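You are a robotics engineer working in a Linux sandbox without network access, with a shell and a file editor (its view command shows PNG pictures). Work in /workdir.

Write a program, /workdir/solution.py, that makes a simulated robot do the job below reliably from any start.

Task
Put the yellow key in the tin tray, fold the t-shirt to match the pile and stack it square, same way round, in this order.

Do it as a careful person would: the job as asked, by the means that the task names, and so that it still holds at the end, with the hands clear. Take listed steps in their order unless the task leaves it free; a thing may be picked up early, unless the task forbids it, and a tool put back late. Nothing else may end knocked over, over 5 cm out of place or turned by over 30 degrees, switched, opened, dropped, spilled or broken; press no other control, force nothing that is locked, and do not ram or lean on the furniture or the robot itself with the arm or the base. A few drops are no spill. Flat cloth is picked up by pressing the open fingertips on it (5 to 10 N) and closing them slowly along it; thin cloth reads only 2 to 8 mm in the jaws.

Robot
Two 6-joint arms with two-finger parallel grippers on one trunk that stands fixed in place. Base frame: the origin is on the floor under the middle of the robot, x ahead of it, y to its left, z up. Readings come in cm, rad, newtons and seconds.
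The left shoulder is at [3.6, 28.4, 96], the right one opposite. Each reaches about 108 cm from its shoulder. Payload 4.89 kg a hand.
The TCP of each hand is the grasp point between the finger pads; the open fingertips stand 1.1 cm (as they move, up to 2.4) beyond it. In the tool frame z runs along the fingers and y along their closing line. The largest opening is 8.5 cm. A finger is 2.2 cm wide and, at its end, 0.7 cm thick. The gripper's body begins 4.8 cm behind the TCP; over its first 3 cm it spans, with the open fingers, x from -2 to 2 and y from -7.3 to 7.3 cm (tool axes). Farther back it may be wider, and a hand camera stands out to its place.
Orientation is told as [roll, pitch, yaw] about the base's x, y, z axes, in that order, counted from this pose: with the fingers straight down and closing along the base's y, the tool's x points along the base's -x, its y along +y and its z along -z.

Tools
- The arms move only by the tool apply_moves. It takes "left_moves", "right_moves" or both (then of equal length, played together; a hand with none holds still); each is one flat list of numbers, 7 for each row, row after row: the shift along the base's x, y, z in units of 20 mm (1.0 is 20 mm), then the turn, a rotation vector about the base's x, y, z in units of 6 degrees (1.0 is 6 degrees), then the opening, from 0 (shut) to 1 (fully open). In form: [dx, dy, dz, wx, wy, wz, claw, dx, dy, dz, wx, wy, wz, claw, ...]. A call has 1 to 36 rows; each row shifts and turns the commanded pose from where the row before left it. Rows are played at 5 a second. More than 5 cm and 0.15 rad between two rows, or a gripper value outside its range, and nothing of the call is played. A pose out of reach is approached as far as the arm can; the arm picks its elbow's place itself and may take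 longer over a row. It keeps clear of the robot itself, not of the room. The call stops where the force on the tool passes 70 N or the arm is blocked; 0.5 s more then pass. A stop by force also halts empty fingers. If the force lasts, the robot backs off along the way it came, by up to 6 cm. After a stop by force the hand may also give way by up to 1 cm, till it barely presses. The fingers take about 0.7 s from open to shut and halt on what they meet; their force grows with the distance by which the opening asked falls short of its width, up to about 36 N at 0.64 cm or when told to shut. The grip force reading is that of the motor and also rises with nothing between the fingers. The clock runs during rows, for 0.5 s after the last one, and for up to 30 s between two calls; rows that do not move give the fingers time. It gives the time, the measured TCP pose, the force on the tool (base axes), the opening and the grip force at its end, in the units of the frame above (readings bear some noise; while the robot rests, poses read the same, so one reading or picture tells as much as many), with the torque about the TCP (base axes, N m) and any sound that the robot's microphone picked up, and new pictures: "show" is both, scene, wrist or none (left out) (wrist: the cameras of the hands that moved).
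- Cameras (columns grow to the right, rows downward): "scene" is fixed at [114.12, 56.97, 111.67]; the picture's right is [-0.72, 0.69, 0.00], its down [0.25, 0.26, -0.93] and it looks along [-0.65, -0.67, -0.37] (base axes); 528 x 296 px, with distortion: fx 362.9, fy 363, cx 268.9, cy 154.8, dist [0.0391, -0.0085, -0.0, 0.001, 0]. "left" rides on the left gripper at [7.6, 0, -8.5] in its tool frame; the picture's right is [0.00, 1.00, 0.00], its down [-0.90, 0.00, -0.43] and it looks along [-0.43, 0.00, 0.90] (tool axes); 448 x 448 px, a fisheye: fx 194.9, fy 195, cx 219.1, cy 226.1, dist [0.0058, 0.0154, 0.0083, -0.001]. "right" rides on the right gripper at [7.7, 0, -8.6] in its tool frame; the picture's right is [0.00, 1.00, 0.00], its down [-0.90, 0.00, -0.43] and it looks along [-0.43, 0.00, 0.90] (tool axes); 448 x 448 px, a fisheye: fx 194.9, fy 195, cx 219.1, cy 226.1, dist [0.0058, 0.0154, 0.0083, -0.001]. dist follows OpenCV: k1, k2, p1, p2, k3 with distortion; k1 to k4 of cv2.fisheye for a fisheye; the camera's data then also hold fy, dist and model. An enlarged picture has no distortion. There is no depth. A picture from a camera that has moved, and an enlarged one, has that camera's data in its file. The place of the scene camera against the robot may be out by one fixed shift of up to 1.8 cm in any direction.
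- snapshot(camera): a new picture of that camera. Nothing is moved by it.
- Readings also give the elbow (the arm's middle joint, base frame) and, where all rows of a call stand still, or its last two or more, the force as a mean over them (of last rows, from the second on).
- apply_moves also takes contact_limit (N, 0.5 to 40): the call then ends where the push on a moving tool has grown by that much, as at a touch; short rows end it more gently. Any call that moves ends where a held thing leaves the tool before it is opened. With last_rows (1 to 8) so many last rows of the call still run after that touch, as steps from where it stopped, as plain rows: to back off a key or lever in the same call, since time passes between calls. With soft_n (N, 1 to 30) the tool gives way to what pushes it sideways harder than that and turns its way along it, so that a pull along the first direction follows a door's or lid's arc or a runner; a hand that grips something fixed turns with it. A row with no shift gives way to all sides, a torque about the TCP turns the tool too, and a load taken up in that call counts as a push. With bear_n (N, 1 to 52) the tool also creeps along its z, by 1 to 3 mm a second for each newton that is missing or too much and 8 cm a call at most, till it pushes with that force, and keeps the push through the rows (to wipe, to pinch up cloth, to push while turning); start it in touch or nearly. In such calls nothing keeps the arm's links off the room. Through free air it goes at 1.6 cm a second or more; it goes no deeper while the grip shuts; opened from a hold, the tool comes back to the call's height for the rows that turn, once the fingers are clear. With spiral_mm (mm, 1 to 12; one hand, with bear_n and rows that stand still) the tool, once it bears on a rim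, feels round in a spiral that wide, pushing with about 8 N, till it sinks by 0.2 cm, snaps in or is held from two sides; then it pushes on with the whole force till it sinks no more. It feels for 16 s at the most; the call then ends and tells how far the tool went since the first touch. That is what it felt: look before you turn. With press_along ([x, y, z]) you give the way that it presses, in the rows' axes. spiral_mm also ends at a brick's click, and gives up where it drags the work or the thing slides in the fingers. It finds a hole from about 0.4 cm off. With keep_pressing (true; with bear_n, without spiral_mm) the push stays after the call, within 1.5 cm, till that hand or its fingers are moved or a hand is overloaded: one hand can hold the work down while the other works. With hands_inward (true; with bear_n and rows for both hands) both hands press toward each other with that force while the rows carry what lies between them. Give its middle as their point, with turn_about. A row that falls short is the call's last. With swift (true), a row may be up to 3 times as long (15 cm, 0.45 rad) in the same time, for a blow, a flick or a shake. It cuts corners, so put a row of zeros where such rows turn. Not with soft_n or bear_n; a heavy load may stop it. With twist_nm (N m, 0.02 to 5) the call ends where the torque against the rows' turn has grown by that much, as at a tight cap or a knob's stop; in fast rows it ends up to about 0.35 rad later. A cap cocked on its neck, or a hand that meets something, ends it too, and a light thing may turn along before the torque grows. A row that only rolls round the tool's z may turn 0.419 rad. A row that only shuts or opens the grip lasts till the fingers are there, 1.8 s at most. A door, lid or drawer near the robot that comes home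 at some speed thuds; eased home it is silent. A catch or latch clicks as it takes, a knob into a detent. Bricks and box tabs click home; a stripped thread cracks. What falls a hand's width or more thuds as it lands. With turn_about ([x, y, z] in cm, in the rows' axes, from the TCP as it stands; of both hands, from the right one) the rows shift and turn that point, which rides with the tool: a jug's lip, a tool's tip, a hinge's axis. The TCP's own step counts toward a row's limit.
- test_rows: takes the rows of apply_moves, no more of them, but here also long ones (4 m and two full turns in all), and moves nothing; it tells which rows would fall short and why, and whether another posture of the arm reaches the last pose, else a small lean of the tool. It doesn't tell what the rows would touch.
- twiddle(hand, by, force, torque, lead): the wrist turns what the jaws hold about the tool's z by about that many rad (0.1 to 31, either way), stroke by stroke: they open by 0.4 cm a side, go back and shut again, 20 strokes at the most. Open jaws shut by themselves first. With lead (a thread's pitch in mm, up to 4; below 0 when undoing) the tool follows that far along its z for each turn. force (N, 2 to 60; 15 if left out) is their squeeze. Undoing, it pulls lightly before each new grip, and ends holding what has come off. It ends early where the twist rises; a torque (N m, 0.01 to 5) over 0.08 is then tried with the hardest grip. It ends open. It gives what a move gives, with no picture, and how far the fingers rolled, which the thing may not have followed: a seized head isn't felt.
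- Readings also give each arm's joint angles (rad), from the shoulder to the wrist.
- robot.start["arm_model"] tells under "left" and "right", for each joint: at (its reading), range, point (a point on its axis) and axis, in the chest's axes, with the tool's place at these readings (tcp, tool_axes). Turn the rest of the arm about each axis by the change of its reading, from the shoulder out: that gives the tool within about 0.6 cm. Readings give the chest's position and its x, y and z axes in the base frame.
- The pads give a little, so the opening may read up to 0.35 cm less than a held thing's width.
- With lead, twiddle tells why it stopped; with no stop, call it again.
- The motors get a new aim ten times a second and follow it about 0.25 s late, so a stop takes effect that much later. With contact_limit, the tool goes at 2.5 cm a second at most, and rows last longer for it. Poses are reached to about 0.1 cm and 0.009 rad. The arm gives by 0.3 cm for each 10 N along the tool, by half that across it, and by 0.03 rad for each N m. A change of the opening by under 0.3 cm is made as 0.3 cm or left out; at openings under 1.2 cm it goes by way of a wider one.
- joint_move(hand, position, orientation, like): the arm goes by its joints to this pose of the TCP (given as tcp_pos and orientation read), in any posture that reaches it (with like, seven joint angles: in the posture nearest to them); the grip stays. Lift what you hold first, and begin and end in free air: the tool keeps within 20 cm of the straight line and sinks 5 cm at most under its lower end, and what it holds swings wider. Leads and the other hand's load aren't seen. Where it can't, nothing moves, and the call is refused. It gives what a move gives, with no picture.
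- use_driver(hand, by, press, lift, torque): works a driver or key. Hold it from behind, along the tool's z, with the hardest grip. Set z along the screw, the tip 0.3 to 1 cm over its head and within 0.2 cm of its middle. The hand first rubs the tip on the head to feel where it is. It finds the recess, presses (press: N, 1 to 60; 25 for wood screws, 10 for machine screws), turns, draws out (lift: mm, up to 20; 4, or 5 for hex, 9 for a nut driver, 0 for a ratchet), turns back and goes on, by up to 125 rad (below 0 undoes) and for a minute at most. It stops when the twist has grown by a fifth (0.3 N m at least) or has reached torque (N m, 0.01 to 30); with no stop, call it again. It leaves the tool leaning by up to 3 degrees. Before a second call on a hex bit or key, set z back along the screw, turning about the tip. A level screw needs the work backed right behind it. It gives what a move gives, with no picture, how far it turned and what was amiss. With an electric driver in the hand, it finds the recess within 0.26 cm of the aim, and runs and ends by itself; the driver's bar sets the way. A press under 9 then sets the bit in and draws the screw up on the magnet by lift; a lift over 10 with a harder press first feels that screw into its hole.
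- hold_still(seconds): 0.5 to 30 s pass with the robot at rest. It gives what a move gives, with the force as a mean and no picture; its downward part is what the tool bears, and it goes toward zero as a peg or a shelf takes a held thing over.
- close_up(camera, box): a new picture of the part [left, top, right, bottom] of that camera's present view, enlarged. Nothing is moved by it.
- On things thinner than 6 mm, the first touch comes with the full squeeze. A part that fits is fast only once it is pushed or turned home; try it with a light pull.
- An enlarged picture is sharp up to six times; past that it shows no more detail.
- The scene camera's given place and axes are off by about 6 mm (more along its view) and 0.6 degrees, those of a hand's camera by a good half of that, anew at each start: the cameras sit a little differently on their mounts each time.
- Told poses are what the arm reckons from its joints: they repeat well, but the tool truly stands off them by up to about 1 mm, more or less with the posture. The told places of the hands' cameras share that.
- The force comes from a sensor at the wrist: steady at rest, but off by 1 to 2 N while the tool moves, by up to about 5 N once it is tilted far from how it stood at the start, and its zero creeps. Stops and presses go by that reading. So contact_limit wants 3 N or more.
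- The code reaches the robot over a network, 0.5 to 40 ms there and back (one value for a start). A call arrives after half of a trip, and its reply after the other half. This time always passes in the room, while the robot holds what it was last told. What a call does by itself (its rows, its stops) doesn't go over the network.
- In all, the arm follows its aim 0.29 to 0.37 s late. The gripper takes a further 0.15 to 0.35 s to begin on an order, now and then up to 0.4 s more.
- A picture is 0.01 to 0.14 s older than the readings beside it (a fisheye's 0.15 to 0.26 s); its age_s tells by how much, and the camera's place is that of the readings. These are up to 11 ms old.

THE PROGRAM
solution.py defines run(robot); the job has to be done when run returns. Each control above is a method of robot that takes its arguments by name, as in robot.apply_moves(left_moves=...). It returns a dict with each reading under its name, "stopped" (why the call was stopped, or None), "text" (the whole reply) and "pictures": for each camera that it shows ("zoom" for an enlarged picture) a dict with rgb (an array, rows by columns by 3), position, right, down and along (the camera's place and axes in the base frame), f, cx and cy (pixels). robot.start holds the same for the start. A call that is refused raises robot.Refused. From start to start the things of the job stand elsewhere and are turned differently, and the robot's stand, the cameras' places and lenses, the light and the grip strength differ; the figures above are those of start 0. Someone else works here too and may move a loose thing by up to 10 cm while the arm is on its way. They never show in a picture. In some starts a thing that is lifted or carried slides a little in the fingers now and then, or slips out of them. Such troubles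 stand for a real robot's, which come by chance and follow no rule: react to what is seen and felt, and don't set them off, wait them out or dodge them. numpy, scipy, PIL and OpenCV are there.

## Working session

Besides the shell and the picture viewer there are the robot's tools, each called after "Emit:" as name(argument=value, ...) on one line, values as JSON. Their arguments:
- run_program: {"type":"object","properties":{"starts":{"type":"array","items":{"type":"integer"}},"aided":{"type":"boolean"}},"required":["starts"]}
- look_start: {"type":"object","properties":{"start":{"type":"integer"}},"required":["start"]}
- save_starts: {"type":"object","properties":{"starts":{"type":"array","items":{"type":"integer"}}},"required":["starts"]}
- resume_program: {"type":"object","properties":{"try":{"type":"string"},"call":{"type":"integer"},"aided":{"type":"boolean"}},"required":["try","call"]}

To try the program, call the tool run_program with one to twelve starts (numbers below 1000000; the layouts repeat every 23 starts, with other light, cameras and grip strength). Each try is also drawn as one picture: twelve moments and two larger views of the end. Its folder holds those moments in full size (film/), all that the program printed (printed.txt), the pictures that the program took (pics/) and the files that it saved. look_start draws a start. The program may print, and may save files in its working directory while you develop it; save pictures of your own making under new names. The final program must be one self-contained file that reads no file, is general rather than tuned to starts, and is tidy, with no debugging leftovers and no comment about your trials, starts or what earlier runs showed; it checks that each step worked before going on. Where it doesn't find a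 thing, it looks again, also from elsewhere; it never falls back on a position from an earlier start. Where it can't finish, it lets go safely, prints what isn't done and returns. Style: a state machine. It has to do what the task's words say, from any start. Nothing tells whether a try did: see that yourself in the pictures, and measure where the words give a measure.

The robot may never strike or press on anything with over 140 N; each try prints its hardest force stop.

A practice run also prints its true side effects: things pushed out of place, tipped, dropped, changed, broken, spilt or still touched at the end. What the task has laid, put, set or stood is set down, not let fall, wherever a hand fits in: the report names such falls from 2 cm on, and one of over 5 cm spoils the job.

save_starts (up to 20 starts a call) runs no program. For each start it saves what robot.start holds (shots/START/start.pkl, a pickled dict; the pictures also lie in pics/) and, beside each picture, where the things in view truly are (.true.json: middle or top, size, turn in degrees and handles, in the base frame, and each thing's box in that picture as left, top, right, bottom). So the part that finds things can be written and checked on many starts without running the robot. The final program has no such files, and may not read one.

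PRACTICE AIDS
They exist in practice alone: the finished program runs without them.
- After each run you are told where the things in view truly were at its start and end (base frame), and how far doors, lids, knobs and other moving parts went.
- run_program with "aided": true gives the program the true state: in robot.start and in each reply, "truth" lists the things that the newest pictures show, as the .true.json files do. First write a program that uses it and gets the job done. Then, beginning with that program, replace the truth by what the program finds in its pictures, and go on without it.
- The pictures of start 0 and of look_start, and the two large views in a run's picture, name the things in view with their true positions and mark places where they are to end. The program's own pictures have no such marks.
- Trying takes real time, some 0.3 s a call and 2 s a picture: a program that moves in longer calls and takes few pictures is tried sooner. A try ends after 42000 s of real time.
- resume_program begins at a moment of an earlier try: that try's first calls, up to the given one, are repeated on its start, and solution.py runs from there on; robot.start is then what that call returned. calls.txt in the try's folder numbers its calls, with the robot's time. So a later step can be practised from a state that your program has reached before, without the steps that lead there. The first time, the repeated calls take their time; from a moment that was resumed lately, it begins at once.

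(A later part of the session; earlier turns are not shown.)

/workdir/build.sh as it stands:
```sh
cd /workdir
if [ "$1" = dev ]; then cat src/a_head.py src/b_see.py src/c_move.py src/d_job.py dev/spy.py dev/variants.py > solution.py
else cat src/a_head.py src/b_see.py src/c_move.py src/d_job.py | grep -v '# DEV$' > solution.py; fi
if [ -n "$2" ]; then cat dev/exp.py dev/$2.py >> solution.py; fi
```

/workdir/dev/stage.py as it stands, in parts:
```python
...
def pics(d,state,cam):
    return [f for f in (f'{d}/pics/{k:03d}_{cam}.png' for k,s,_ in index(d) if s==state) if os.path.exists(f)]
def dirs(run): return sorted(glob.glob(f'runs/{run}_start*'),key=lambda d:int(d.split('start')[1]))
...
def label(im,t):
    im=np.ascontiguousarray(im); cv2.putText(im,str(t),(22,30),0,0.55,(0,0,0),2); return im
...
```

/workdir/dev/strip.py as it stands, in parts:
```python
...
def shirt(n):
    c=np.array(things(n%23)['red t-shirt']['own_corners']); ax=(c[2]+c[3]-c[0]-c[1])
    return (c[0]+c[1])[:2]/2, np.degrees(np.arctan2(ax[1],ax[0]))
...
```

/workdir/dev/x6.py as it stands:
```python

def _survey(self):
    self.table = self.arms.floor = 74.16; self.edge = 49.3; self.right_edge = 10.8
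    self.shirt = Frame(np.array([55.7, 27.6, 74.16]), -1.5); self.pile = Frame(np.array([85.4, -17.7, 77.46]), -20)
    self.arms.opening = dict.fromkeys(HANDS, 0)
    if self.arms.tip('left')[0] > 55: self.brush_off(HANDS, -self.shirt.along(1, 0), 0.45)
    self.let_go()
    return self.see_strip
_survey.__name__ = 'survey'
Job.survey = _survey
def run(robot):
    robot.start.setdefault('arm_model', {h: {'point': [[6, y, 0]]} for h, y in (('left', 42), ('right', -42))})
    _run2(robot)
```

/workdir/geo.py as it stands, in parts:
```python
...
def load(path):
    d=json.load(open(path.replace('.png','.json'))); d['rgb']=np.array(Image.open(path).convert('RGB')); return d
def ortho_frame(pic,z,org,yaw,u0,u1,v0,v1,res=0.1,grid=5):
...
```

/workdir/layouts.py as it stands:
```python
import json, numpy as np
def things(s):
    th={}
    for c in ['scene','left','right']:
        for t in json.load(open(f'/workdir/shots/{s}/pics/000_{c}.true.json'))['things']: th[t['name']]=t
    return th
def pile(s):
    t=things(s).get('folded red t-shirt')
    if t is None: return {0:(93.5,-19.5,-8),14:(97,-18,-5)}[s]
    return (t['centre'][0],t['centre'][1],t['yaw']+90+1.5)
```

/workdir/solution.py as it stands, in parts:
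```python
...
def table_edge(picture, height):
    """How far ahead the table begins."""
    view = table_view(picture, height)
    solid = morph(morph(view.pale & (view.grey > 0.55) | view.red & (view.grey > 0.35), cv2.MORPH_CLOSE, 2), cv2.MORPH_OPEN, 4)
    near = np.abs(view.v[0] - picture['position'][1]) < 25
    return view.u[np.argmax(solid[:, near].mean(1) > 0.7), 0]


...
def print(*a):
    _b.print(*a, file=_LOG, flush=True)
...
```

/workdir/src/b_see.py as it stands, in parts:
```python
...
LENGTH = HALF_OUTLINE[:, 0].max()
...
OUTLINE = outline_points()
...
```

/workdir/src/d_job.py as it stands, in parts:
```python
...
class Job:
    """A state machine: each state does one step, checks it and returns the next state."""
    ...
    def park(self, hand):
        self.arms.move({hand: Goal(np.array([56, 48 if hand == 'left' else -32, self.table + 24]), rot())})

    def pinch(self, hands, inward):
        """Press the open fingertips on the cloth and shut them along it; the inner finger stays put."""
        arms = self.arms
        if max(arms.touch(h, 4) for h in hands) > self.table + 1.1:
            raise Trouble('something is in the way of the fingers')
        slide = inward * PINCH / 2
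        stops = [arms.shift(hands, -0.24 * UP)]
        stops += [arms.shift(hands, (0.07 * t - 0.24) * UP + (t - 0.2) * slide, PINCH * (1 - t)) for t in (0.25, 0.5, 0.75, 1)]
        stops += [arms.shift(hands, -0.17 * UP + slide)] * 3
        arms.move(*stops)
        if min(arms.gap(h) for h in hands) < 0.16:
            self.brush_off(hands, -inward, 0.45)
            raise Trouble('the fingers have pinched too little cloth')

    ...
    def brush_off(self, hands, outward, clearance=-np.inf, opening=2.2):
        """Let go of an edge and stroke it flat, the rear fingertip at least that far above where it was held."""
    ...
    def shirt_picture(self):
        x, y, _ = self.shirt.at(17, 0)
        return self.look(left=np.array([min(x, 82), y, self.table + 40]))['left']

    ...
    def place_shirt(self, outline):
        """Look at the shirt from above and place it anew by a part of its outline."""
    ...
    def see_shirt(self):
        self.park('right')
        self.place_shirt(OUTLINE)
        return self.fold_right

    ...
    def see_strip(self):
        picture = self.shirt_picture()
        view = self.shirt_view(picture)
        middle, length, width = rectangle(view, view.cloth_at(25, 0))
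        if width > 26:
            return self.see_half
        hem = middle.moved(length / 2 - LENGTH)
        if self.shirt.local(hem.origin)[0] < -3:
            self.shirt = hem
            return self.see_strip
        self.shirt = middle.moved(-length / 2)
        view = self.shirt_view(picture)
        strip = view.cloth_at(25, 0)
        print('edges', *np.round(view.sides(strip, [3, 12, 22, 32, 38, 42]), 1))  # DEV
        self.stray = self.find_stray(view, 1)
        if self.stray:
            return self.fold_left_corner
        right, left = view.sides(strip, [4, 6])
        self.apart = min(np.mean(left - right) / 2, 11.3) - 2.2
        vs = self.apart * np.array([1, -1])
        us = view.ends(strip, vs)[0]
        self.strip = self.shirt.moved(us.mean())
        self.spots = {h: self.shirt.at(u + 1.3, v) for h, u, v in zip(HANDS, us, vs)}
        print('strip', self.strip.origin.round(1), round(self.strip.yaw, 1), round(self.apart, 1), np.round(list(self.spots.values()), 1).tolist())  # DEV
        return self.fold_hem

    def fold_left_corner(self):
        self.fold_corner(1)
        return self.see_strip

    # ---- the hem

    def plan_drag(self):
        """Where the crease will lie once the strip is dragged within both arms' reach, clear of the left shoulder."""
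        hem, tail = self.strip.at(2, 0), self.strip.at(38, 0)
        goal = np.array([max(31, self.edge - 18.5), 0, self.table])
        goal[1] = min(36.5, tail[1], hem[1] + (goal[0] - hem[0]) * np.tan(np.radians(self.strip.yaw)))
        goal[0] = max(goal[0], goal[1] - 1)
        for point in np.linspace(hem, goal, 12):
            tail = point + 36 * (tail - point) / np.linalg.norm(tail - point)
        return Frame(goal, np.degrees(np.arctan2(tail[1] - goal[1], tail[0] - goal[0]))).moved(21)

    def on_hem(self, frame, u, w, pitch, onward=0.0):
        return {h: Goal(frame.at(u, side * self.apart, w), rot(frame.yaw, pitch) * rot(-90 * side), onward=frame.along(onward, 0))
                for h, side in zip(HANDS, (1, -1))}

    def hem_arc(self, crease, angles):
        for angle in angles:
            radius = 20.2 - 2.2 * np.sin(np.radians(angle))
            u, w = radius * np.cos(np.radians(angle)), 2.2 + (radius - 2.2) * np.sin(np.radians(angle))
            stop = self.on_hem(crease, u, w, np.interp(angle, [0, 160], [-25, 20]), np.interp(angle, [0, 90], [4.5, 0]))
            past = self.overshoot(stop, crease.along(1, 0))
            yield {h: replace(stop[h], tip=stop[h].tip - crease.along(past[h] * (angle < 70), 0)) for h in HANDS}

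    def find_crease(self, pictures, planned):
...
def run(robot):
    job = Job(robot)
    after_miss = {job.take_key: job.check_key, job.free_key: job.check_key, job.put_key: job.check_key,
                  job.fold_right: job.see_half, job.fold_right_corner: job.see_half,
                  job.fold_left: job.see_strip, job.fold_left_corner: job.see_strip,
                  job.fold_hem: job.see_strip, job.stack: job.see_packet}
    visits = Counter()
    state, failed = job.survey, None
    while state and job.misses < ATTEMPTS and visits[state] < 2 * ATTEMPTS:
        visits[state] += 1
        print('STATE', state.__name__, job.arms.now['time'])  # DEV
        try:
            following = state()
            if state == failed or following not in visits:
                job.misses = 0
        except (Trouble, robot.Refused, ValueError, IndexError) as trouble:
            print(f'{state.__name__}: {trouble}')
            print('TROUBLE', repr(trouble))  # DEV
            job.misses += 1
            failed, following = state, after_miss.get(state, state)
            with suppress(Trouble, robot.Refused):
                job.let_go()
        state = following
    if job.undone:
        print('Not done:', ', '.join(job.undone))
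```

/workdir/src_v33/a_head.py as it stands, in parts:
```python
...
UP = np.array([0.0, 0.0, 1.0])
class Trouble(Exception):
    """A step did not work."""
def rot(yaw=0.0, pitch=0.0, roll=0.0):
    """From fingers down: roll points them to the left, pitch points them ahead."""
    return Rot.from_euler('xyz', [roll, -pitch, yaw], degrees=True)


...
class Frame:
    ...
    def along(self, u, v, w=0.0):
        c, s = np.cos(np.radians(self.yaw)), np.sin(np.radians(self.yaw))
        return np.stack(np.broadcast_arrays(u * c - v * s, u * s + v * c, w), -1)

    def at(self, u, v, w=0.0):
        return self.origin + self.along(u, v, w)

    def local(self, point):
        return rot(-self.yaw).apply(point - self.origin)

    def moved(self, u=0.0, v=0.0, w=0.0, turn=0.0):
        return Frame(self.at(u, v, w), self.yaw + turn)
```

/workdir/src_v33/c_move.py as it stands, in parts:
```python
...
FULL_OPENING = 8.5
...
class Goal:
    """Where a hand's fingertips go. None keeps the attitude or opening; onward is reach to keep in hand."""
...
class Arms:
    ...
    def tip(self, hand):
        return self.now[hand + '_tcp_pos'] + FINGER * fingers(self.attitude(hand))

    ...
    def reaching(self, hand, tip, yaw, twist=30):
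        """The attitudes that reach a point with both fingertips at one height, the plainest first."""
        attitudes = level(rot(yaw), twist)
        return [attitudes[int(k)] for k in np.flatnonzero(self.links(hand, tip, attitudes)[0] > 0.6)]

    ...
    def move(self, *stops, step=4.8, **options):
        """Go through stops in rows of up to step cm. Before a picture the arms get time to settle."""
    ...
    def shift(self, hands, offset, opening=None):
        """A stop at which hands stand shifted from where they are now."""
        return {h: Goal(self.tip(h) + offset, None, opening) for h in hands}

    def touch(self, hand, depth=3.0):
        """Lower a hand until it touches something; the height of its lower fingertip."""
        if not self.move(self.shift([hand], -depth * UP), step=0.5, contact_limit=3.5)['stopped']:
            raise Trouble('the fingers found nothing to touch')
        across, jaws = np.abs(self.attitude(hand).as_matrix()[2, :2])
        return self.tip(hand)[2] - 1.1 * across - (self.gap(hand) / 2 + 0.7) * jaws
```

View /workdir/runs/035_start57/film.png

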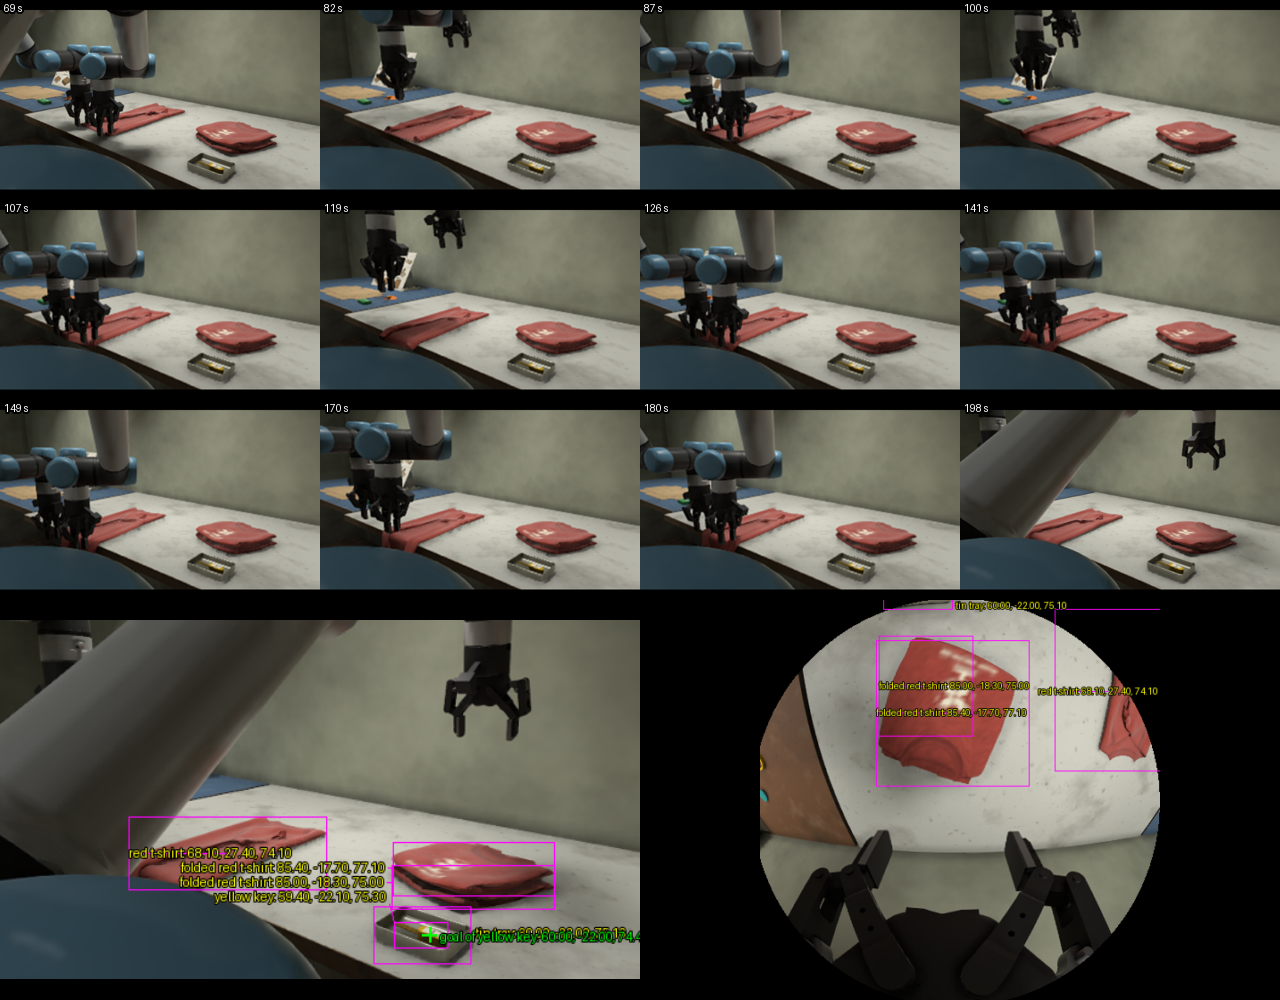

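```bash
cd /workdir; sh build.sh; cat > /tmp/e.py <<'E'
import sys; sys.path.insert(0,'/workdir/dev'); sys.path.insert(0,'/workdir')
from stage import *
import solution as S
out={}
for run in ('029','030','032','033'):
  for d in dirs(run):
    t=open(d+'/log.txt').read(); n=int(d.split('start')[1])
    m=re.findall(r'\nstrip \[(.*?)\] (\S+) .* (\[\[.*\]\])',t)
    if not m: continue
    p=load(pics(d,'survey','left')[-1]); p={k:(np.array(v) if isinstance(v,list) else v) for k,v in p.items()}
    e=S.table_edge(p,74.2); sp=eval(m[0][2])
    out.setdefault(n%23,[]).append('%.1f: %.1f'%(e,min(sp[0][0],sp[1][0])-e))
for k in sorted(out): print(k,out[k])
E
python3 /tmp/e.py
```

```text
0 ['54.6: 7.6']
1 ['50.7: 11.6']
2 ['45.9: 7.8']
4 ['45.9: 6.5']
5 ['55.2: 6.7']
7 ['50.1: 9.4']
8 ['55.5: 9.4', '54.9: 9.3']
10 ['54.9: 2.5']
11 ['49.8: 7.7', '48.9: 7.7']
12 ['50.7: 5.8']
13 ['60.0: 6.5']
14 ['60.6: 7.1']
15 ['49.5: 2.1']
17 ['50.7: 8.1', '50.7: 7.7']
18 ['50.4: 3.3', '50.4: 3.6']
19 ['50.7: 8.0']
20 ['55.5: 5.6']
21 ['50.4: 1.0', '50.7: 1.0']
22 ['45.9: 8.7']
```

```bash
cd /workdir; python3 - <<'E'
p='src/d_job.py'; s=open(p).read()
def rep(a,b,n=1):
    global s
    assert s.count(a)==n,(a,s.count(a)); s=s.replace(a,b)
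rep("self.brush_off(hands, -inward, 0.45)","self.brush_off(hands, -inward, 1.1)")
rep("""        if self.shirt.local(hem.origin)[0] < -3:
            self.shirt = hem
            return self.see_strip
""","""        overhangs = self.misses and self.repairs < 3 and hem.origin[0] < self.edge + 2
        if overhangs or self.shirt.local(hem.origin)[0] < -3:
            self.shirt = hem
            return self.pull_strip if overhangs else self.see_strip
""")
rep("""    # ---- the hem

""",'''    # ---- the hem

    def pull_strip(self):
        """Press the open fingers on the collar and draw the strip ahead, away from the table's edge."""
        arms, spot = self.arms, self.shirt.at(LENGTH - 5, 0)
        self.repairs += 1
        way = self.edge + 5 - self.shirt.origin[0]
        attitudes = arms.reaching('left', spot + self.shirt.along(way, 0), self.shirt.yaw)
        if not attitudes:
            raise Trouble('the collar is out of reach')
        arms.move({'left': Goal(spot + 8 * UP, attitudes[0], FULL_OPENING)}, {'left': Goal(spot + 2 * UP)})
        arms.touch('left', 4)
        arms.move(*[arms.shift(['left'], self.shirt.along(u, 0, w)) for u, w in ((0, -0.1), (way, -0.1), (way, 3))], step=1.5)
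        self.shirt = self.shirt.moved(way)
        return self.see_strip

''')
rep("job.fold_hem: job.see_strip, job.stack","job.pull_strip: job.see_strip, job.fold_hem: job.see_strip, job.stack")
open(p,'w').write(s)
p='dev/x6.py'; s=open(p).read()
s=s.replace("0.45)","1.1)")
s+='''
_see_strip = Job.see_strip
def see_strip(self):
    if not hasattr(self, 'once'): self.once = self.misses = 1
    return _see_strip(self)
Job.see_strip = see_strip
'''
open(p,'w').write(s)
E
sh build.sh dev x6; python3 -c "import solution"
```

```text
(no output)
```

Emit:
resume_program(try="033_start57", call=34, aided=true)

```text
start 57: the program ran to its end; ended at 199 s after 61 calls; force stops 0; side effects: none; picture: runs/036_start57/film.png
truly, at the start (base frame, cm): yellow key middle [60.2, -10.1, 74.9], turned 3.0 degrees; key tray top [60.0, -22.0, 74.4], turned -90.0 degrees; red t-shirt middle [83.2, 28.0, 74.2], its own corners (two of the hem, then the upper outer ends) [[56.6, 10.7, 74.2], [57.9, 47.1, 74.3], [96.9, 54.9, 74.3], [94.9, 0.1, 74.3]], the middle of its top edge [105.6, 27.1, 74.2], 100% lying open; tin tray middle [60.0, -22.0, 75.1], turned -90.0 degrees
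truly, at the end (base frame, cm): yellow key middle [59.4, -22.1, 75.3], turned 0.0 degrees; key tray top [60.0, -22.0, 74.4], turned -90.0 degrees; red t-shirt middle [71.8, 27.5, 74.5], its own corners (two of the hem, then the upper outer ends) [[48.0, 17.4, 72.8], [48.5, 32.4, 71.9], [84.3, 23.2, 76.5], [83.2, 31.8, 75.5]], the middle of its top edge [93.7, 30.0, 74.2], 53% lying open; folded red t-shirt middle [85.4, -17.7, 77.1], turned -110.0 degrees; folded red t-shirt middle [85.0, -18.3, 75.0], turned -112.0 degrees; tin tray middle [60.0, -22.0, 75.1], turned -90.0 degrees
```

```bash
cd /workdir; cut -c1-200 runs/036_start57/log.txt | grep -v top_z | head -75; cat > /tmp/v.py <<'E'
import sys; sys.path.insert(0,'/workdir/dev')
from stage import *
d='runs/036_start57'
fs=sorted(glob.glob(d+'/pics/*_left.png'))[1:6]; print(fs)
ims=[label(ortho_frame(load(f),74.6,(57,28),0,-16,52,-17,17,0.115),f[-12:]) for f in fs]
Image.fromarray(np.hstack(ims)).save('view/a.png')
E
python3 /tmp/v.py
```

```text
{}
STATE survey 73.5
  #1 t=74.4 real=23 l [52.4, 35.1, 80.3] o=[-1, 0, -91] f=[-0.4, 0.3, -0.2] gap=0.2 gf=5.8   
  #2 t=76.0 real=40 l [52.4, 35.1, 78.0] o=[-1, 0, -91] f=[0.2, -0.4, 0.4] gap=0.2 gf=5.5   
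  #3 t=77.3 real=31 l [52.4, 35.1, 78.0] o=[-1, 0, -91] f=[0.1, 0.1, -0.2] gap=3.41 gf=0.2   
  #4 t=78.5 real=24 l [50.3, 35.0, 90.0] o=[0, 0, -91] f=[0.0, -0.2, -0.7] gap=3.41 gf=0.1 | r [46.8, 19.4, 92.1] o=[-3, 0, 89] f=[0.1, -0.3, -0.3] gap=0.0 gf=20.8   
STATE see_strip 78.5
  #5 t=82.0 real=15 l [76.7, 31.9, 107.2] o=[0, -10, 0] f=[-0.1, -0.5, -0.4] gap=8.52 gf=0.2   PIC
STATE pull_strip 82.0
  #6 t=83.8 real=6 l [87.8, 30.2, 90.9] o=[0, -7, 4] f=[0.0, 0.0, -0.3] gap=8.52 gf=0.0  SHORT left hand out of reach, approached as far as the arm can: row 5 (row 5: the arm would meet the other arm;
pull_strip: a hand did not get where it was sent
TROUBLE Trouble('a hand did not get where it was sent')
STATE see_strip 83.8
  #7 t=86.2 real=10 l [68.2, 31.7, 107.1] o=[0, -10, 0] f=[0.1, 0.0, -0.2] gap=8.52 gf=0.1   PIC
STATE pull_strip 86.2
  #8 t=88.1 real=7 l [87.1, 30.1, 89.4] o=[0, -7, 5] f=[0.2, -0.5, 0.0] gap=8.52 gf=0.1  SHORT left hand out of reach, approached as far as the arm can: row 6 (row 6: the arm would meet the other arm;
pull_strip: a hand did not get where it was sent
TROUBLE Trouble('a hand did not get where it was sent')
STATE see_strip 88.1
  #9 t=90.6 real=13 l [70.5, 19.9, 107.0] o=[0, -10, 0] f=[-0.1, -0.7, -0.3] gap=8.52 gf=0.0   PIC
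STATE pull_strip 90.6
  #10 t=92.7 real=8 l [87.0, 27.7, 89.9] o=[0, -7, 4] f=[-0.2, -0.3, 0.2] gap=8.52 gf=0.0  SHORT left hand out of reach, approached as far as the arm can: row 6 (row 6: the arm would meet the other ar
pull_strip: a hand did not get where it was sent
TROUBLE Trouble('a hand did not get where it was sent')
STATE see_strip 92.7
  #11 t=94.9 real=10 l [72.0, 32.9, 107.1] o=[0, -10, 0] f=[-0.1, -0.8, -0.2] gap=8.52 gf=0.1   PIC
edges [-10.5 -10.5 -10.3 -10.1 -10.5 -10.5] [ 9.9 10.3 10.3 10.3 10.3 10.1]
past -0.1 13.0
strip [48.6 25.5 74.2] 5.4 8.2 [[48.8, 33.7, 74.2], [50.9, 17.5, 74.2]]
STATE fold_hem 94.9
  #12 t=98.5 real=22 l [48.8, 33.6, 78.1] o=[0, 0, -85] f=[-0.1, -0.1, 0.0] gap=3.6 gf=0.1 | r [50.8, 17.6, 78.1] o=[0, 0, 96] f=[0.2, -0.1, -0.1] gap=3.6 gf=0.1   
  #13 t=99.9 real=39 l [48.8, 33.7, 77.0] o=[0, 0, -85] f=[0.1, -0.6, 2.4] gap=3.6 gf=0.5 STOP stopped in row 5 (left hand): the force on the tool changed by as much as was asked; the c  
  #14 t=101.4 real=40 r [50.8, 17.5, 76.9] o=[0, 0, 95] f=[0.7, -0.6, 2.5] gap=3.6 gf=0.2 STOP stopped in row 5 (right hand): the force on the tool changed by as much as was asked; the   
  #15 t=104.1 real=77 l [50.5, 33.8, 77.0] o=[0, 0, -85] f=[-1.0, -0.8, 3.4] gap=0.0 gf=21.0 | r [52.6, 17.7, 77.0] o=[0, 0, 95] f=[-1.8, 0.1, 6.3] gap=0.36 gf=6.3   
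rise [1.1 1.1]
  #16 t=105.7 real=44 l [46.0, 33.4, 78.0] o=[1, 0, -85] f=[0.0, -0.1, -0.2] gap=2.2 gf=0.1 | r [48.2, 17.2, 77.8] o=[0, 0, 95] f=[0.3, 0.3, 0.0] gap=2.16 gf=0.0   
  #17 t=106.8 real=13 l [44.0, 33.4, 84.9] o=[1, 0, -85] f=[-0.3, -0.7, -0.5] gap=2.2 gf=0.0 | r [46.1, 17.2, 84.8] o=[0, 0, 95] f=[0.3, 0.1, -0.6] gap=2.16 gf=0.0   
fold_hem: the fingers have pinched too little cloth
TROUBLE Trouble('the fingers have pinched too little cloth')
  #18 t=108.1 real=4 l [42.1, 33.4, 96.9] o=[1, 0, -85] f=[-0.2, -0.1, 0.1] gap=2.2 gf=0.0 | r [44.1, 17.3, 96.8] o=[0, 0, 95] f=[0.3, -0.1, -0.4] gap=2.16 gf=0.0   
STATE see_strip 108.1
  #19 t=111.5 real=11 l [69.3, 31.8, 107.0] o=[0, -10, 0] f=[-0.6, -0.5, 0.1] gap=8.52 gf=0.0   PIC
edges [-10.5 -10.5 -10.5 -10.1 -10.5 -10.5] [10.1 10.5 10.3 10.3 10.3 10.1]
past 0.2 13.0
strip [47.7 25.4 74.2] 5.1 8.2 [[48.4, 33.7, 74.2], [49.7, 17.3, 74.2]]
STATE fold_hem 111.5
  #20 t=115.3 real=21 l [48.4, 33.6, 78.0] o=[0, 0, -85] f=[0.0, 0.1, 0.6] gap=3.6 gf=0.0 | r [49.7, 17.3, 78.0] o=[0, 0, 95] f=[0.0, -0.3, 0.3] gap=3.64 gf=0.0   
  #21 t=116.7 real=34 l [48.5, 33.6, 77.0] o=[0, 0, -85] f=[-0.1, -0.6, 2.9] gap=3.6 gf=0.0 STOP stopped in row 4 (left hand): the force on the tool changed by as much as was asked; the c  
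  #22 t=118.2 real=39 r [49.7, 17.2, 76.9] o=[0, 0, 95] f=[-0.2, -0.1, 2.6] gap=3.64 gf=0.0 STOP stopped in row 5 (right hand): the force on the tool changed by as much as was asked; the   
  #23 t=120.6 real=96 l [50.3, 33.8, 77.0] o=[0, 0, -85] f=[-2.6, -0.1, 5.5] gap=0.0 gf=19.8 | r [51.5, 17.5, 77.0] o=[0, 0, 95] f=[-1.8, -0.3, 6.7] gap=0.2 gf=27.8   
rise [1.1 1.1]
  #24 t=122.3 real=52 l [45.8, 33.4, 77.9] o=[0, 0, -85] f=[-0.2, -1.6, -0.2] gap=2.2 gf=0.1 | r [47.1, 17.0, 77.9] o=[0, 0, 95] f=[0.7, 0.2, -0.3] gap=2.2 gf=0.0   
  #25 t=123.4 real=12 l [43.7, 33.4, 84.8] o=[0, 0, -85] f=[0.4, -1.0, -0.3] gap=2.2 gf=0.0 | r [45.0, 17.0, 84.9] o=[0, 0, 95] f=[0.3, -0.1, -0.3] gap=2.2 gf=0.0   
fold_hem: the fingers have pinched too little cloth
TROUBLE Trouble('the fingers have pinched too little cloth')
  #26 t=124.6 real=6 l [41.8, 33.4, 96.9] o=[0, 0, -85] f=[-0.2, -1.2, 0.0] gap=2.2 gf=0.0 | r [43.0, 17.0, 96.8] o=[0, 0, 95] f=[0.2, 0.1, -0.4] gap=2.2 gf=0.1   
STATE see_strip 124.6
  #27 t=128.1 real=13 l [71.3, 19.8, 107.0] o=[0, -10, 0] f=[-0.2, -0.9, 0.4] gap=8.52 gf=0.0   PIC
edges [-10.5 -10.5 -10.5 -10.1 -10.5 -10.5] [10.1 10.7 10.3 10.3 10.3 10.1]
past 0.2 12.0
strip [47.2 25.6 74.2] 5.3 8.3 [[47.9, 34.0, 74.2], [49.1, 17.4, 74.2]]
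STATE fold_hem 128.1
  #28 t=131.7 real=21 l [47.9, 34.0, 78.0] o=[0, 0, -85] f=[0.4, -1.0, -0.3] gap=3.56 gf=0.0 | r [49.1, 17.4, 78.0] o=[0, 0, 95] f=[0.3, 0.1, -0.2] gap=3.68 gf=0.1   
  #29 t=133.1 real=46 l [48.0, 34.0, 76.9] o=[0, 0, -85] f=[0.1, -0.4, 2.9] gap=3.56 gf=0.4 STOP stopped in row 4 (left hand): the force on the tool changed by as much as was asked; the c  
  #30 t=134.5 real=47 r [49.1, 17.4, 77.0] o=[0, 0, 95] f=[0.0, 0.3, 2.5] gap=3.68 gf=0.5 STOP stopped in row 5 (right hand): the force on the tool changed by as much as was asked; the   
  #31 t=137.2 real=88 l [49.8, 34.1, 76.9] o=[0, 0, -85] f=[-2.2, -1.1, 5.8] gap=0.0 gf=19.9 | r [50.8, 17.6, 77.0] o=[0, 0, 96] f=[-2.1, -0.2, 6.3] gap=0.16 gf=28.1   
rise [1.1 1.1]
  #32 t=138.9 real=45 l [45.3, 33.8, 77.9] o=[0, 0, -85] f=[-0.4, -0.9, 0.3] gap=2.2 gf=0.0 | r [46.4, 17.1, 77.8] o=[0, 0, 96] f=[0.4, -0.1, 0.1] gap=2.16 gf=0.1   
  #33 t=140.1 real=6 l [43.3, 33.8, 84.9] o=[0, 0, -85] f=[-0.3, -1.1, -0.1] gap=2.2 gf=0.2 | r [44.4, 17.1, 84.8] o=[0, 0, 96] f=[0.3, 0.1, -0.4] gap=2.16 gf=0.0   
fold_hem: the fingers have pinched too little cloth
TROUBLE Trouble('the fingers have pinched too little cloth')
  #34 t=141.3 real=4 l [41.3, 33.8, 96.9] o=[0, 0, -85] f=[-0.3, -1.1, 0.1] gap=2.2 gf=0.0 | r [42.4, 17.1, 96.8] o=[0, 0, 96] f=[0.5, 0.0, -0.5] gap=2.16 gf=0.0   
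STATE see_strip 141.3
  #35 t=144.8 real=10 l [72.2, 32.7, 107.2] o=[0, -10, 0] f=[-0.4, -1.3, 0.2] gap=8.52 gf=0.1   PIC
edges [-10.5 -10.5 -10.5 -10.3 -10.5 -10.5] [10.1 10.3 10.3 10.3 10.3 10.3]
['runs/036_start57/pics/052_left.png', 'runs/036_start57/pics/055_left.png', 'runs/036_start57/pics/058_left.png', 'runs/036_start57/pics/060_left.png', 'runs/036_start57/pics/071_left.png']
```

View /workdir/view/a.png

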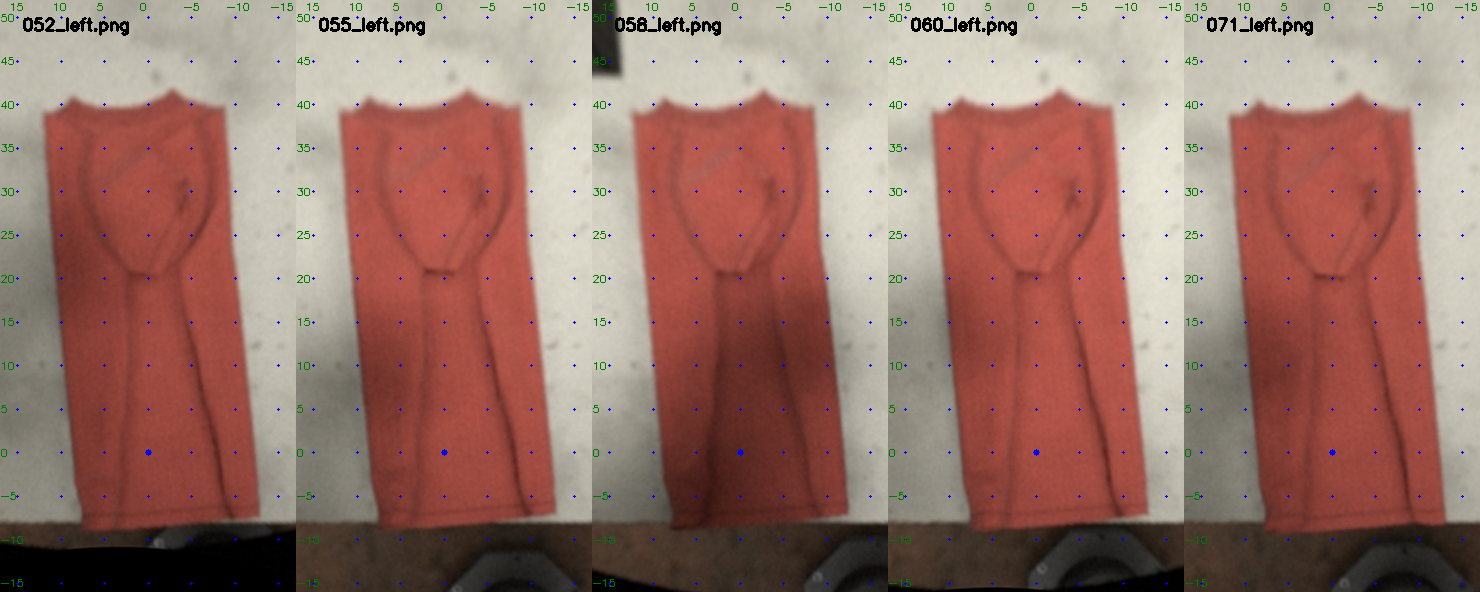

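```bash
cd /workdir; python3 - <<'E'
p='src/d_job.py'; s=open(p).read()
def rep(a,b,n=1):
    global s
    assert s.count(a)==n,(a,s.count(a)); s=s.replace(a,b)
rep("""        self.arms.move({hand: Goal(np.array([56, 48 if hand == 'left' else -32, self.table + 24]), rot())})
""","""        place = np.array([56, 48 if hand == 'left' else -32, self.table + 24])
        if np.linalg.norm(self.arms.tip(hand) - place) > 1:
            self.arms.move({hand: Goal(place, rot())})
""")
rep("""        self.park('right')
        self.place_shirt(OUTLINE)
""","""        self.place_shirt(OUTLINE)
""")
rep("""        x, y, _ = self.shirt.at(17, 0)
""","""        self.park('right')
        x, y, _ = self.shirt.at(17, 0)
""")
open(p,'w').write(s)
E
sh build.sh dev; python3 dev/mock2.py q 0 11 2>&1 | cut -c1-140; sh build.sh dev x6; python3 -c "import solution"
```

```text
0 t 105 {'reachl': (0.0, 35), 'cam': (3.3, 25), 'j6': (84.9, 49), 'x': (35.7, 57), 'reachr': (0.3, 72), 'apart': (0.7, 89)} ['[ 35.5 -25.   
11 t 105 {'reachl': (0.5, 27), 'cam': (7.6, 41), 'j6': (69.1, 49), 'x': (31.6, 57), 'reachr': (0.4, 71), 'apart': (2.4, 71)} ['[ 37.3 -26.  
```

Emit:
resume_program(try="033_start57", call=34, aided=true)

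```text
start 57: the program ran to its end; ended at 161 s after 41 calls; force stops 0; side effects: none; picture: runs/037_start57/film.png
truly, at the start (base frame, cm): yellow key middle [60.2, -10.1, 74.9], turned 3.0 degrees; key tray top [60.0, -22.0, 74.4], turned -90.0 degrees; red t-shirt middle [83.2, 28.0, 74.2], its own corners (two of the hem, then the upper outer ends) [[56.6, 10.7, 74.2], [57.9, 47.1, 74.3], [96.9, 54.9, 74.3], [94.9, 0.1, 74.3]], the middle of its top edge [105.6, 27.1, 74.2], 100% lying open; tin tray middle [60.0, -22.0, 75.1], turned -90.0 degrees
truly, at the end (base frame, cm): yellow key middle [59.4, -22.1, 75.3], turned 0.0 degrees; key tray top [60.0, -22.0, 74.4], turned -90.0 degrees; red t-shirt middle [85.2, -18.5, 79.4], its own corners (two of the hem, then the upper outer ends) [[95.8, -13.9, 78.3], [92.5, -28.3, 78.5], [89.3, -13.5, 78.2], [87.7, -23.8, 79.2]], the middle of its top edge [96.1, -25.2, 77.6], 28% lying open; folded red t-shirt middle [85.4, -17.7, 77.1], turned -110.0 degrees; folded red t-shirt middle [85.0, -18.3, 75.0], turned -112.0 degrees; tin tray middle [60.0, -22.0, 75.1], turned -90.0 degrees
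```

```bash
cd /workdir; cut -c1-170 runs/037_start57/log.txt | grep -v "top_z\|TRUTH" | sed -n '1,24p'; grep -E "^(far|packet|held|laid|offset|Not)" runs/037_start57/log.txt | cut -c1-160; python3 dev/measure.py 034 >/dev/null; cp view/a.png /tmp/a1.png; python3 dev/measure.py 037; python3 -c "
from PIL import Image; import numpy as np
a,b=[np.array(Image.open(f))[:,:314] for f in ('/tmp/a1.png','view/a.png')]; Image.fromarray(np.hstack([a,b])).resize((1256,628)).save('view/a.png')"
```

```text
{}
STATE survey 73.5
  #1 t=74.4 real=23 l [52.4, 35.1, 80.3] o=[-1, 0, -91] f=[-0.4, 0.3, -0.2] gap=0.2 gf=5.8   
  #2 t=76.0 real=45 l [52.4, 35.1, 78.0] o=[-1, 0, -91] f=[0.2, -0.4, 0.4] gap=0.2 gf=5.5   
  #3 t=77.3 real=37 l [52.4, 35.1, 78.0] o=[-1, 0, -91] f=[0.1, 0.1, -0.2] gap=3.41 gf=0.2   
  #4 t=78.5 real=23 l [50.3, 35.0, 90.0] o=[0, 0, -91] f=[0.0, -0.2, -0.7] gap=3.41 gf=0.1 | r [46.8, 19.4, 92.1] o=[-3, 0, 89] f=[0.1, -0.3, -0.3] gap=0.0 gf=20.8   
STATE see_strip 78.5
  #5 t=81.7 real=11 r [56.1, -32.0, 100.6] o=[0, 0, 0] f=[0.4, 0.4, 0.1] gap=0.0 gf=20.6   
  #6 t=85.2 real=15 l [76.5, 31.9, 107.1] o=[0, -10, 0] f=[-0.5, -0.1, 0.3] gap=8.52 gf=0.1   PIC
STATE pull_strip 85.2
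  #7 t=87.5 real=9 l [92.0, 29.6, 79.0] o=[0, -6, 6] f=[-0.3, -0.3, 0.7] gap=8.52 gf=0.1   
  #8 t=89.9 real=36 l [92.0, 29.7, 75.7] o=[0, -6, 6] f=[0.0, -0.2, 2.3] gap=8.52 gf=0.1 STOP stopped in row 8 (left hand): the force on the tool changed by as much as wa
  #9 t=92.3 real=66 l [98.9, 30.3, 78.6] o=[0, -6, 6] f=[-0.2, -0.7, -0.3] gap=8.52 gf=0.1   
STATE see_strip 92.3
  #10 t=95.2 real=11 l [80.2, 27.6, 107.1] o=[0, -10, 0] f=[-0.3, -0.7, -0.3] gap=8.52 gf=0.0   PIC
edges [-10.3 -10.3 -10.3 -10.1 -10.3 -10.7] [ 9.9 10.3 10.3 10.3 10.3 10.3]
past -0.0 5.0
strip [55.  26.  74.2] 5.6 8.1 [[55.5, 34.2, 74.2], [57.0, 18.1, 74.2]]
STATE fold_hem 95.2
  #11 t=98.9 real=15 l [55.5, 34.2, 78.0] o=[0, 0, -85] f=[-0.3, 0.0, 0.8] gap=3.64 gf=0.1 | r [56.9, 18.1, 78.0] o=[0, 0, 95] f=[0.4, 0.2, 0.1] gap=3.64 gf=0.1   
  #12 t=100.4 real=44 l [55.5, 34.2, 76.9] o=[0, 0, -84] f=[-0.4, -0.5, 2.9] gap=3.64 gf=0.1 STOP stopped in row 5 (left hand): the force on the tool changed by as much a
  #13 t=101.9 real=46 r [57.0, 18.1, 76.9] o=[0, 0, 95] f=[0.0, -0.5, 2.0] gap=3.64 gf=0.6 STOP stopped in row 5 (right hand): the force on the tool changed by as much as
  #14 t=104.5 real=109 l [57.3, 34.4, 77.0] o=[0, 0, -84] f=[-1.8, -1.6, 5.1] gap=0.23 gf=3.5 | r [58.8, 18.3, 77.0] o=[0, 0, 95] f=[-1.8, 0.0, 5.9] gap=0.33 gf=12.3   
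  #15 t=109.9 real=160 l [52.8, 33.9, 94.2] o=[-1, 0, -84] f=[-0.5, -0.3, -0.1] gap=0.12 gf=28.0 | r [54.2, 17.8, 94.2] o=[1, 1, 96] f=[0.0, 0.1, -0.3] gap=0.29 gf=11.5  
far 26.1 middle [-1.9 -2.2] neck 25.5 share 1.0
packet Frame(origin=array([64.22783498, 24.59102483, 74.16      ]), yaw=np.float64(4.442413002795243)) [26.  21.6] pile Frame(origin=array([ 84.97191889, -18.31
held [[-9.5, -9.1, 0.5], [6.6, -8.3, 0.9]] R 10.8 start -12.0 height 24.4 end 8.4
laid [np.float64(9.2), np.float64(7.6)] [0.4, 0.75]
offset -2.4 outline [[-11.0, 12.0], [-10.8, 9.4]]
57 {} L [9.4 9.3 8.8] R [-12.5 -11.8 -11. ] w 22.3 | true u -11.0 12.2 v -11.8 9.1 c [ 0.1 -0.8] neck [12.6 -3.4] top 81.7
```

View /workdir/view/a.png

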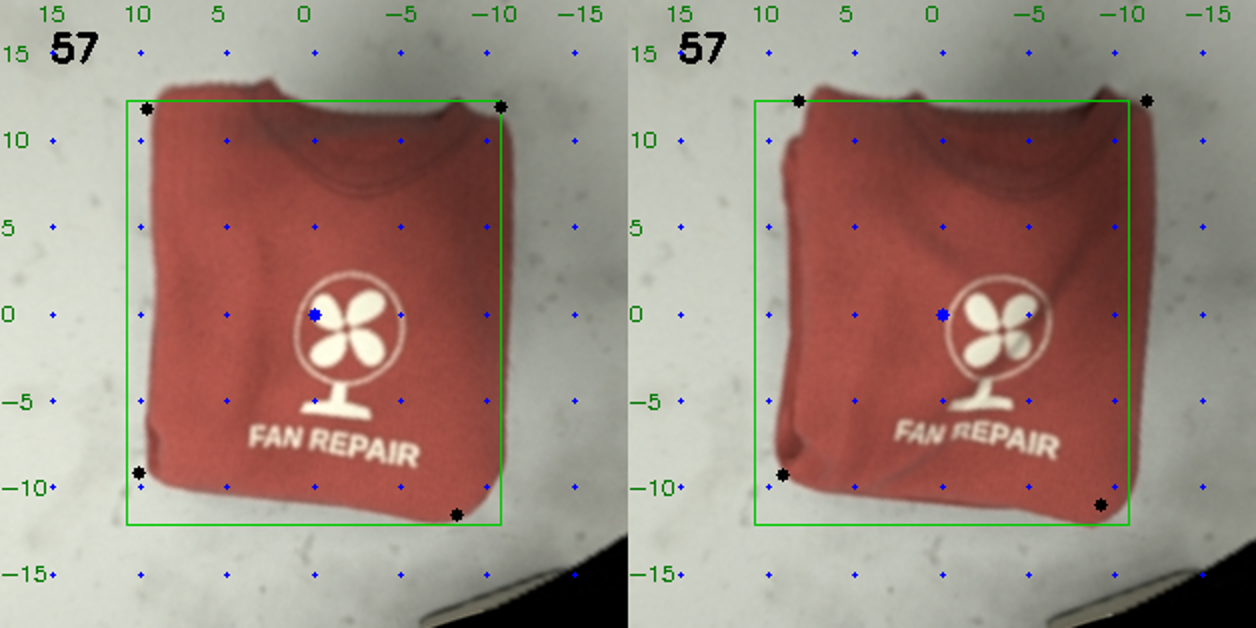

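```bash
cd /workdir; cp -r src src_v37; sh build.sh; wc -l solution.py; awk 'length>125{print FNR": "length}' solution.py | tr '\n' ' '; python3 -m pyflakes solution.py 2>&1 | head; grep -n "print\|open(\|DEV\|truth" solution.py; sed -n '/^# -* the job/,/def survey/p' solution.py
```

```text
1035 solution.py
201: 127 338: 130 554: 127 568: 127 596: 130 606: 127 703: 126 759: 126 783: 130 873: 126 888: 130 920: 128 965: 130 991: 138 
python3.13: No module named pyflakes
121:        """Pieces of red cloth, their prints filled in, cut apart where they join more narrowly than bridge."""
998:        """The print must show in the middle of the pile, and no cloth may lie far past the pile's edges."""
1028:            print(f'{state.__name__}: {trouble}')
1035:        print('Not done:', ', '.join(job.undone))
# ---------------------------------------------------------------- the job

KEY_HEAD = -1.9         # from the middle of the key to the middle of its head
KEY_OPENING = 3.8       # of the fingers around the key's head
TRAY = np.array([5.5, 4.25])        # half its length and width
FOLDED = np.array([12.2, 10.7])     # half the length and width of a shirt on the pile
PILE_HEIGHT = 4.1
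STRIP = 20.4            # width with the sides folded in; it spreads a little when it is turned over
RIGHT_CREASE = 10.0     # from the shirt's middle
TOLERANCE = 2.5         # of the stacked shirt's edges
PINCH = 3.6             # opening from which flat cloth is pinched
SCOOP = 5.0             # opening from which a folded edge is taken; wider after a miss
SCOOP_STEP = 0.7        # how much higher the finger on the cloth stands than the one beside it
SCOOP_DRAW = 1.5        # how far that finger draws the top layer toward the edge
LEVER = 2.0             # how far past the fingertips held cloth keeps their direction
HEM_SHORT = 0.9         # the hem is laid this far short of the neck
HEM_ASIDE = 0.7         # and this far to the left, since the layers shift when the packet is turned over
SKEW = {'left': 35, 'right': 0}     # turn of each hand against the packet's edge, which keeps the arms apart
HANG = 24.4             # height from which the packet's lower flap trails on the pile
TRAIL = -11.0           # how far past the pile's middle the hands trail it
LEAD = {'left': 0.8, 'right': 0.0}  # and how much farther each hand goes
RELEASE = 2.7           # opening with which the packet's edge is stroked flat
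ATTEMPTS = 6            # for each step
SLEEVE_SPOTS = [(37.3, 26), (35.5, 25), (33.5, 23.8), (33, 22.5), (35, 21.8), (38, 23.5)]
HAND_CORNERS = np.array([(a * x, b * y, z) for a in (-1, 0, 1) for b in (-1, 1)
                         for x, y, z in ((1.1, 2.5, 0), (1.1, 2.7, 2), (1.1, 2.9, 3.7), (1.4, 4.4, 5), (2, 4.9, 7))])


def hold(yaw, swing, skew, bend):
    """Attitude of a hand on a cloth's side edge.

    The cloth leaves the edge downward, or swung to the left; the fingers point into it, skewed
    ahead, and bent out of its plane.
    """
    return rot(yaw) * rot(roll=swing) * rot(pitch=skew) * rot(roll=bend)


class Job:
    """A state machine: each state does one step, checks it and returns the next state."""

    def __init__(self, robot):
        self.arms = Arms(robot)
        self.undone = ['put the key in the tray', 'fold the t-shirt', 'stack it square on the pile']
        self.misses = 0
        self.table = self.edge = None
        self.touched = np.inf
        self.key = self.tray = self.shirt = self.strip = self.packet = self.pile = None
        self.key_turn = self.right_edge = self.apart = self.spots = self.stray = self.held = None
        self.repairs = 0

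    # ---- shared moves

    def look(self, **places):
        """Hold hand cameras over places and take their pictures; after a miss, from elsewhere."""
        turn = 2.4 * self.misses
        aside = np.array([3 * np.cos(turn) - 3, 7 * np.sin(turn), 0])
        goals = {h: Goal(place + aside + [9.5, 0, -9.4], rot(pitch=10), FULL_OPENING) for h, place in places.items()}
        return self.arms.travel(goals, show='wrist')['pictures']

    def around(self, picture, point, height, reach):
        frame = Frame(np.array([point[0], point[1], self.table + height]))
        return View(picture, frame, (-reach, reach), (-reach, reach))

    def park(self, hand):
        place = np.array([56, 48 if hand == 'left' else -32, self.table + 24])
        if np.linalg.norm(self.arms.tip(hand) - place) > 1:
            self.arms.move({hand: Goal(place, rot())})

    def pinch(self, hands, inward):
        """Press the open fingertips on the cloth and shut them along it; the inner finger stays put."""
        arms = self.arms
        if max(arms.touch(h, 4) for h in hands) > self.table + 1.1:
            raise Trouble('something is in the way of the fingers')
        slide = inward * PINCH / 2
        stops = [arms.shift(hands, -0.24 * UP)]
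        stops += [arms.shift(hands, (0.07 * t - 0.24) * UP + (t - 0.2) * slide, PINCH * (1 - t)) for t in (0.25, 0.5, 0.75, 1)]
        stops += [arms.shift(hands, -0.17 * UP + slide)] * 3
        arms.move(*stops)
        if min(arms.gap(h) for h in hands) < 0.16:
            self.brush_off(hands, -inward, 1.1)
            raise Trouble('the fingers have pinched too little cloth')

    def scoop(self, edges, yaws):
        """Take a folded right edge at these points: one finger pins the cloth, the other sweeps the edge up to it."""
        arms, width = self.arms, SCOOP + min(self.misses, 2)

        def tilt(gap):
            return np.degrees(np.arcsin(SCOOP_STEP / (max(gap, 0.8) + 0.7)))

        goals = arms.lean({h: Goal(edges[h] + rot(yaws[h]).apply([0, 2.5, 0]), rot(yaws[h], roll=tilt(width))) for h in HANDS},
                          choices=level)
        jaws = {h: goals[h].attitude.apply([0, 1, 0]) for h in HANDS}
        spots = {h: edges[h] + (width / 2 - 0.8) * jaws[h] for h in HANDS}
        for hand in HANDS:
            arms.move({hand: Goal(spots[hand] + 9 * UP, goals[hand].attitude, width)})
        arms.move({h: Goal(spots[h] + 2 * UP) for h in HANDS}, step=4)
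        for hand in HANDS:
            arms.touch(hand, 4)
        pins = {h: arms.tip(h) + width / 2 * jaws[h] - 0.25 * UP for h in HANDS}

        def sweep(hand, gap, opening):
            roll = Rot.from_rotvec(np.cross(jaws[hand], UP) * (tilt(gap) - tilt(width)), degrees=True)
            longer = 0.0235 * ((width - 1.2) ** 2 - (gap - 1.2) ** 2)
            drawn = SCOOP_DRAW * (1 - gap / width) * (jaws[hand] - jaws[hand][2] * UP)
            tip = pins[hand] - drawn - max(gap, 0.6) / 2 * roll.apply(jaws[hand]) + longer * UP
            return Goal(tip, roll * goals[hand].attitude, opening)

        gaps = np.r_[width, np.linspace(width, 0, 7), 0, 0]
        arms.move(*[{h: sweep(h, gap, opening) for h in HANDS} for gap, opening in zip(gaps, gaps[1:])])
        self.check_grip(HANDS, 0.25)

    def check_grip(self, hands, thickness=0.1):
        if any(self.arms.gap(h) < thickness for h in hands):
            raise Trouble('the cloth is not in the fingers')

    def overshoot(self, stop, way):
        """How much farther that way each hand brings its cloth because it has to lean at a stop."""
        return {h: LEVER * (fingers(goal.attitude) - fingers(stop[h].attitude)) @ way for h, goal in self.arms.lean(stop).items()}

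    def brush_off(self, hands, outward, clearance=-np.inf, opening=2.2):
        """Let go of an edge and stroke it flat, the rear fingertip at least that far above where it was held."""
        arms, starts = self.arms, {}
        for hand in hands:
            attitude = arms.attitude(hand)
            rear = -np.sign(attitude.apply([0, 1, 0]) @ outward)
            corners = attitude.apply([(x, rear * (opening / 2 + y), 0) for x in (-1.1, 1.1) for y in (0, 0.7)])
            starts[hand] = arms.tip(hand) + max(0.1, clearance - corners[:, 2].min()) * UP
        arms.move(*[{h: Goal(starts[h] + d * outward, None, opening) for h in hands} for d in (0.15, 0.4, 0.8, 4.5)], step=2.5)
        arms.move(arms.shift(hands, 7 * UP - [2, 0, 0]))

    def let_go(self):
        """Set down whatever the hands hold, and lift them clear."""
        arms = self.arms
        holding = [h for h in HANDS if arms.opening[h] < 2 and arms.gap(h) > arms.opening[h] + 0.1]
        if holding:
            ahead = max(0, self.edge + 3 - min(arms.tip(h)[0] for h in holding))
            if ahead:
                arms.move(arms.shift(holding, [ahead, 0, 0]))
            depth = min(arms.tip(h)[2] for h in holding) - self.table - 1.5
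            if depth > 0.5:
                arms.move(arms.shift(holding, -depth * UP), step=1, contact_limit=4)
            arms.move(arms.shift(holding, 0 * UP, 3.4))
        low = [h for h in HANDS if arms.tip(h)[2] < arms.floor + 12]
        if low:
            arms.move(arms.shift(low, 12 * UP - [2, 0, 0]))

    # ---- the key

    def survey(self):
```

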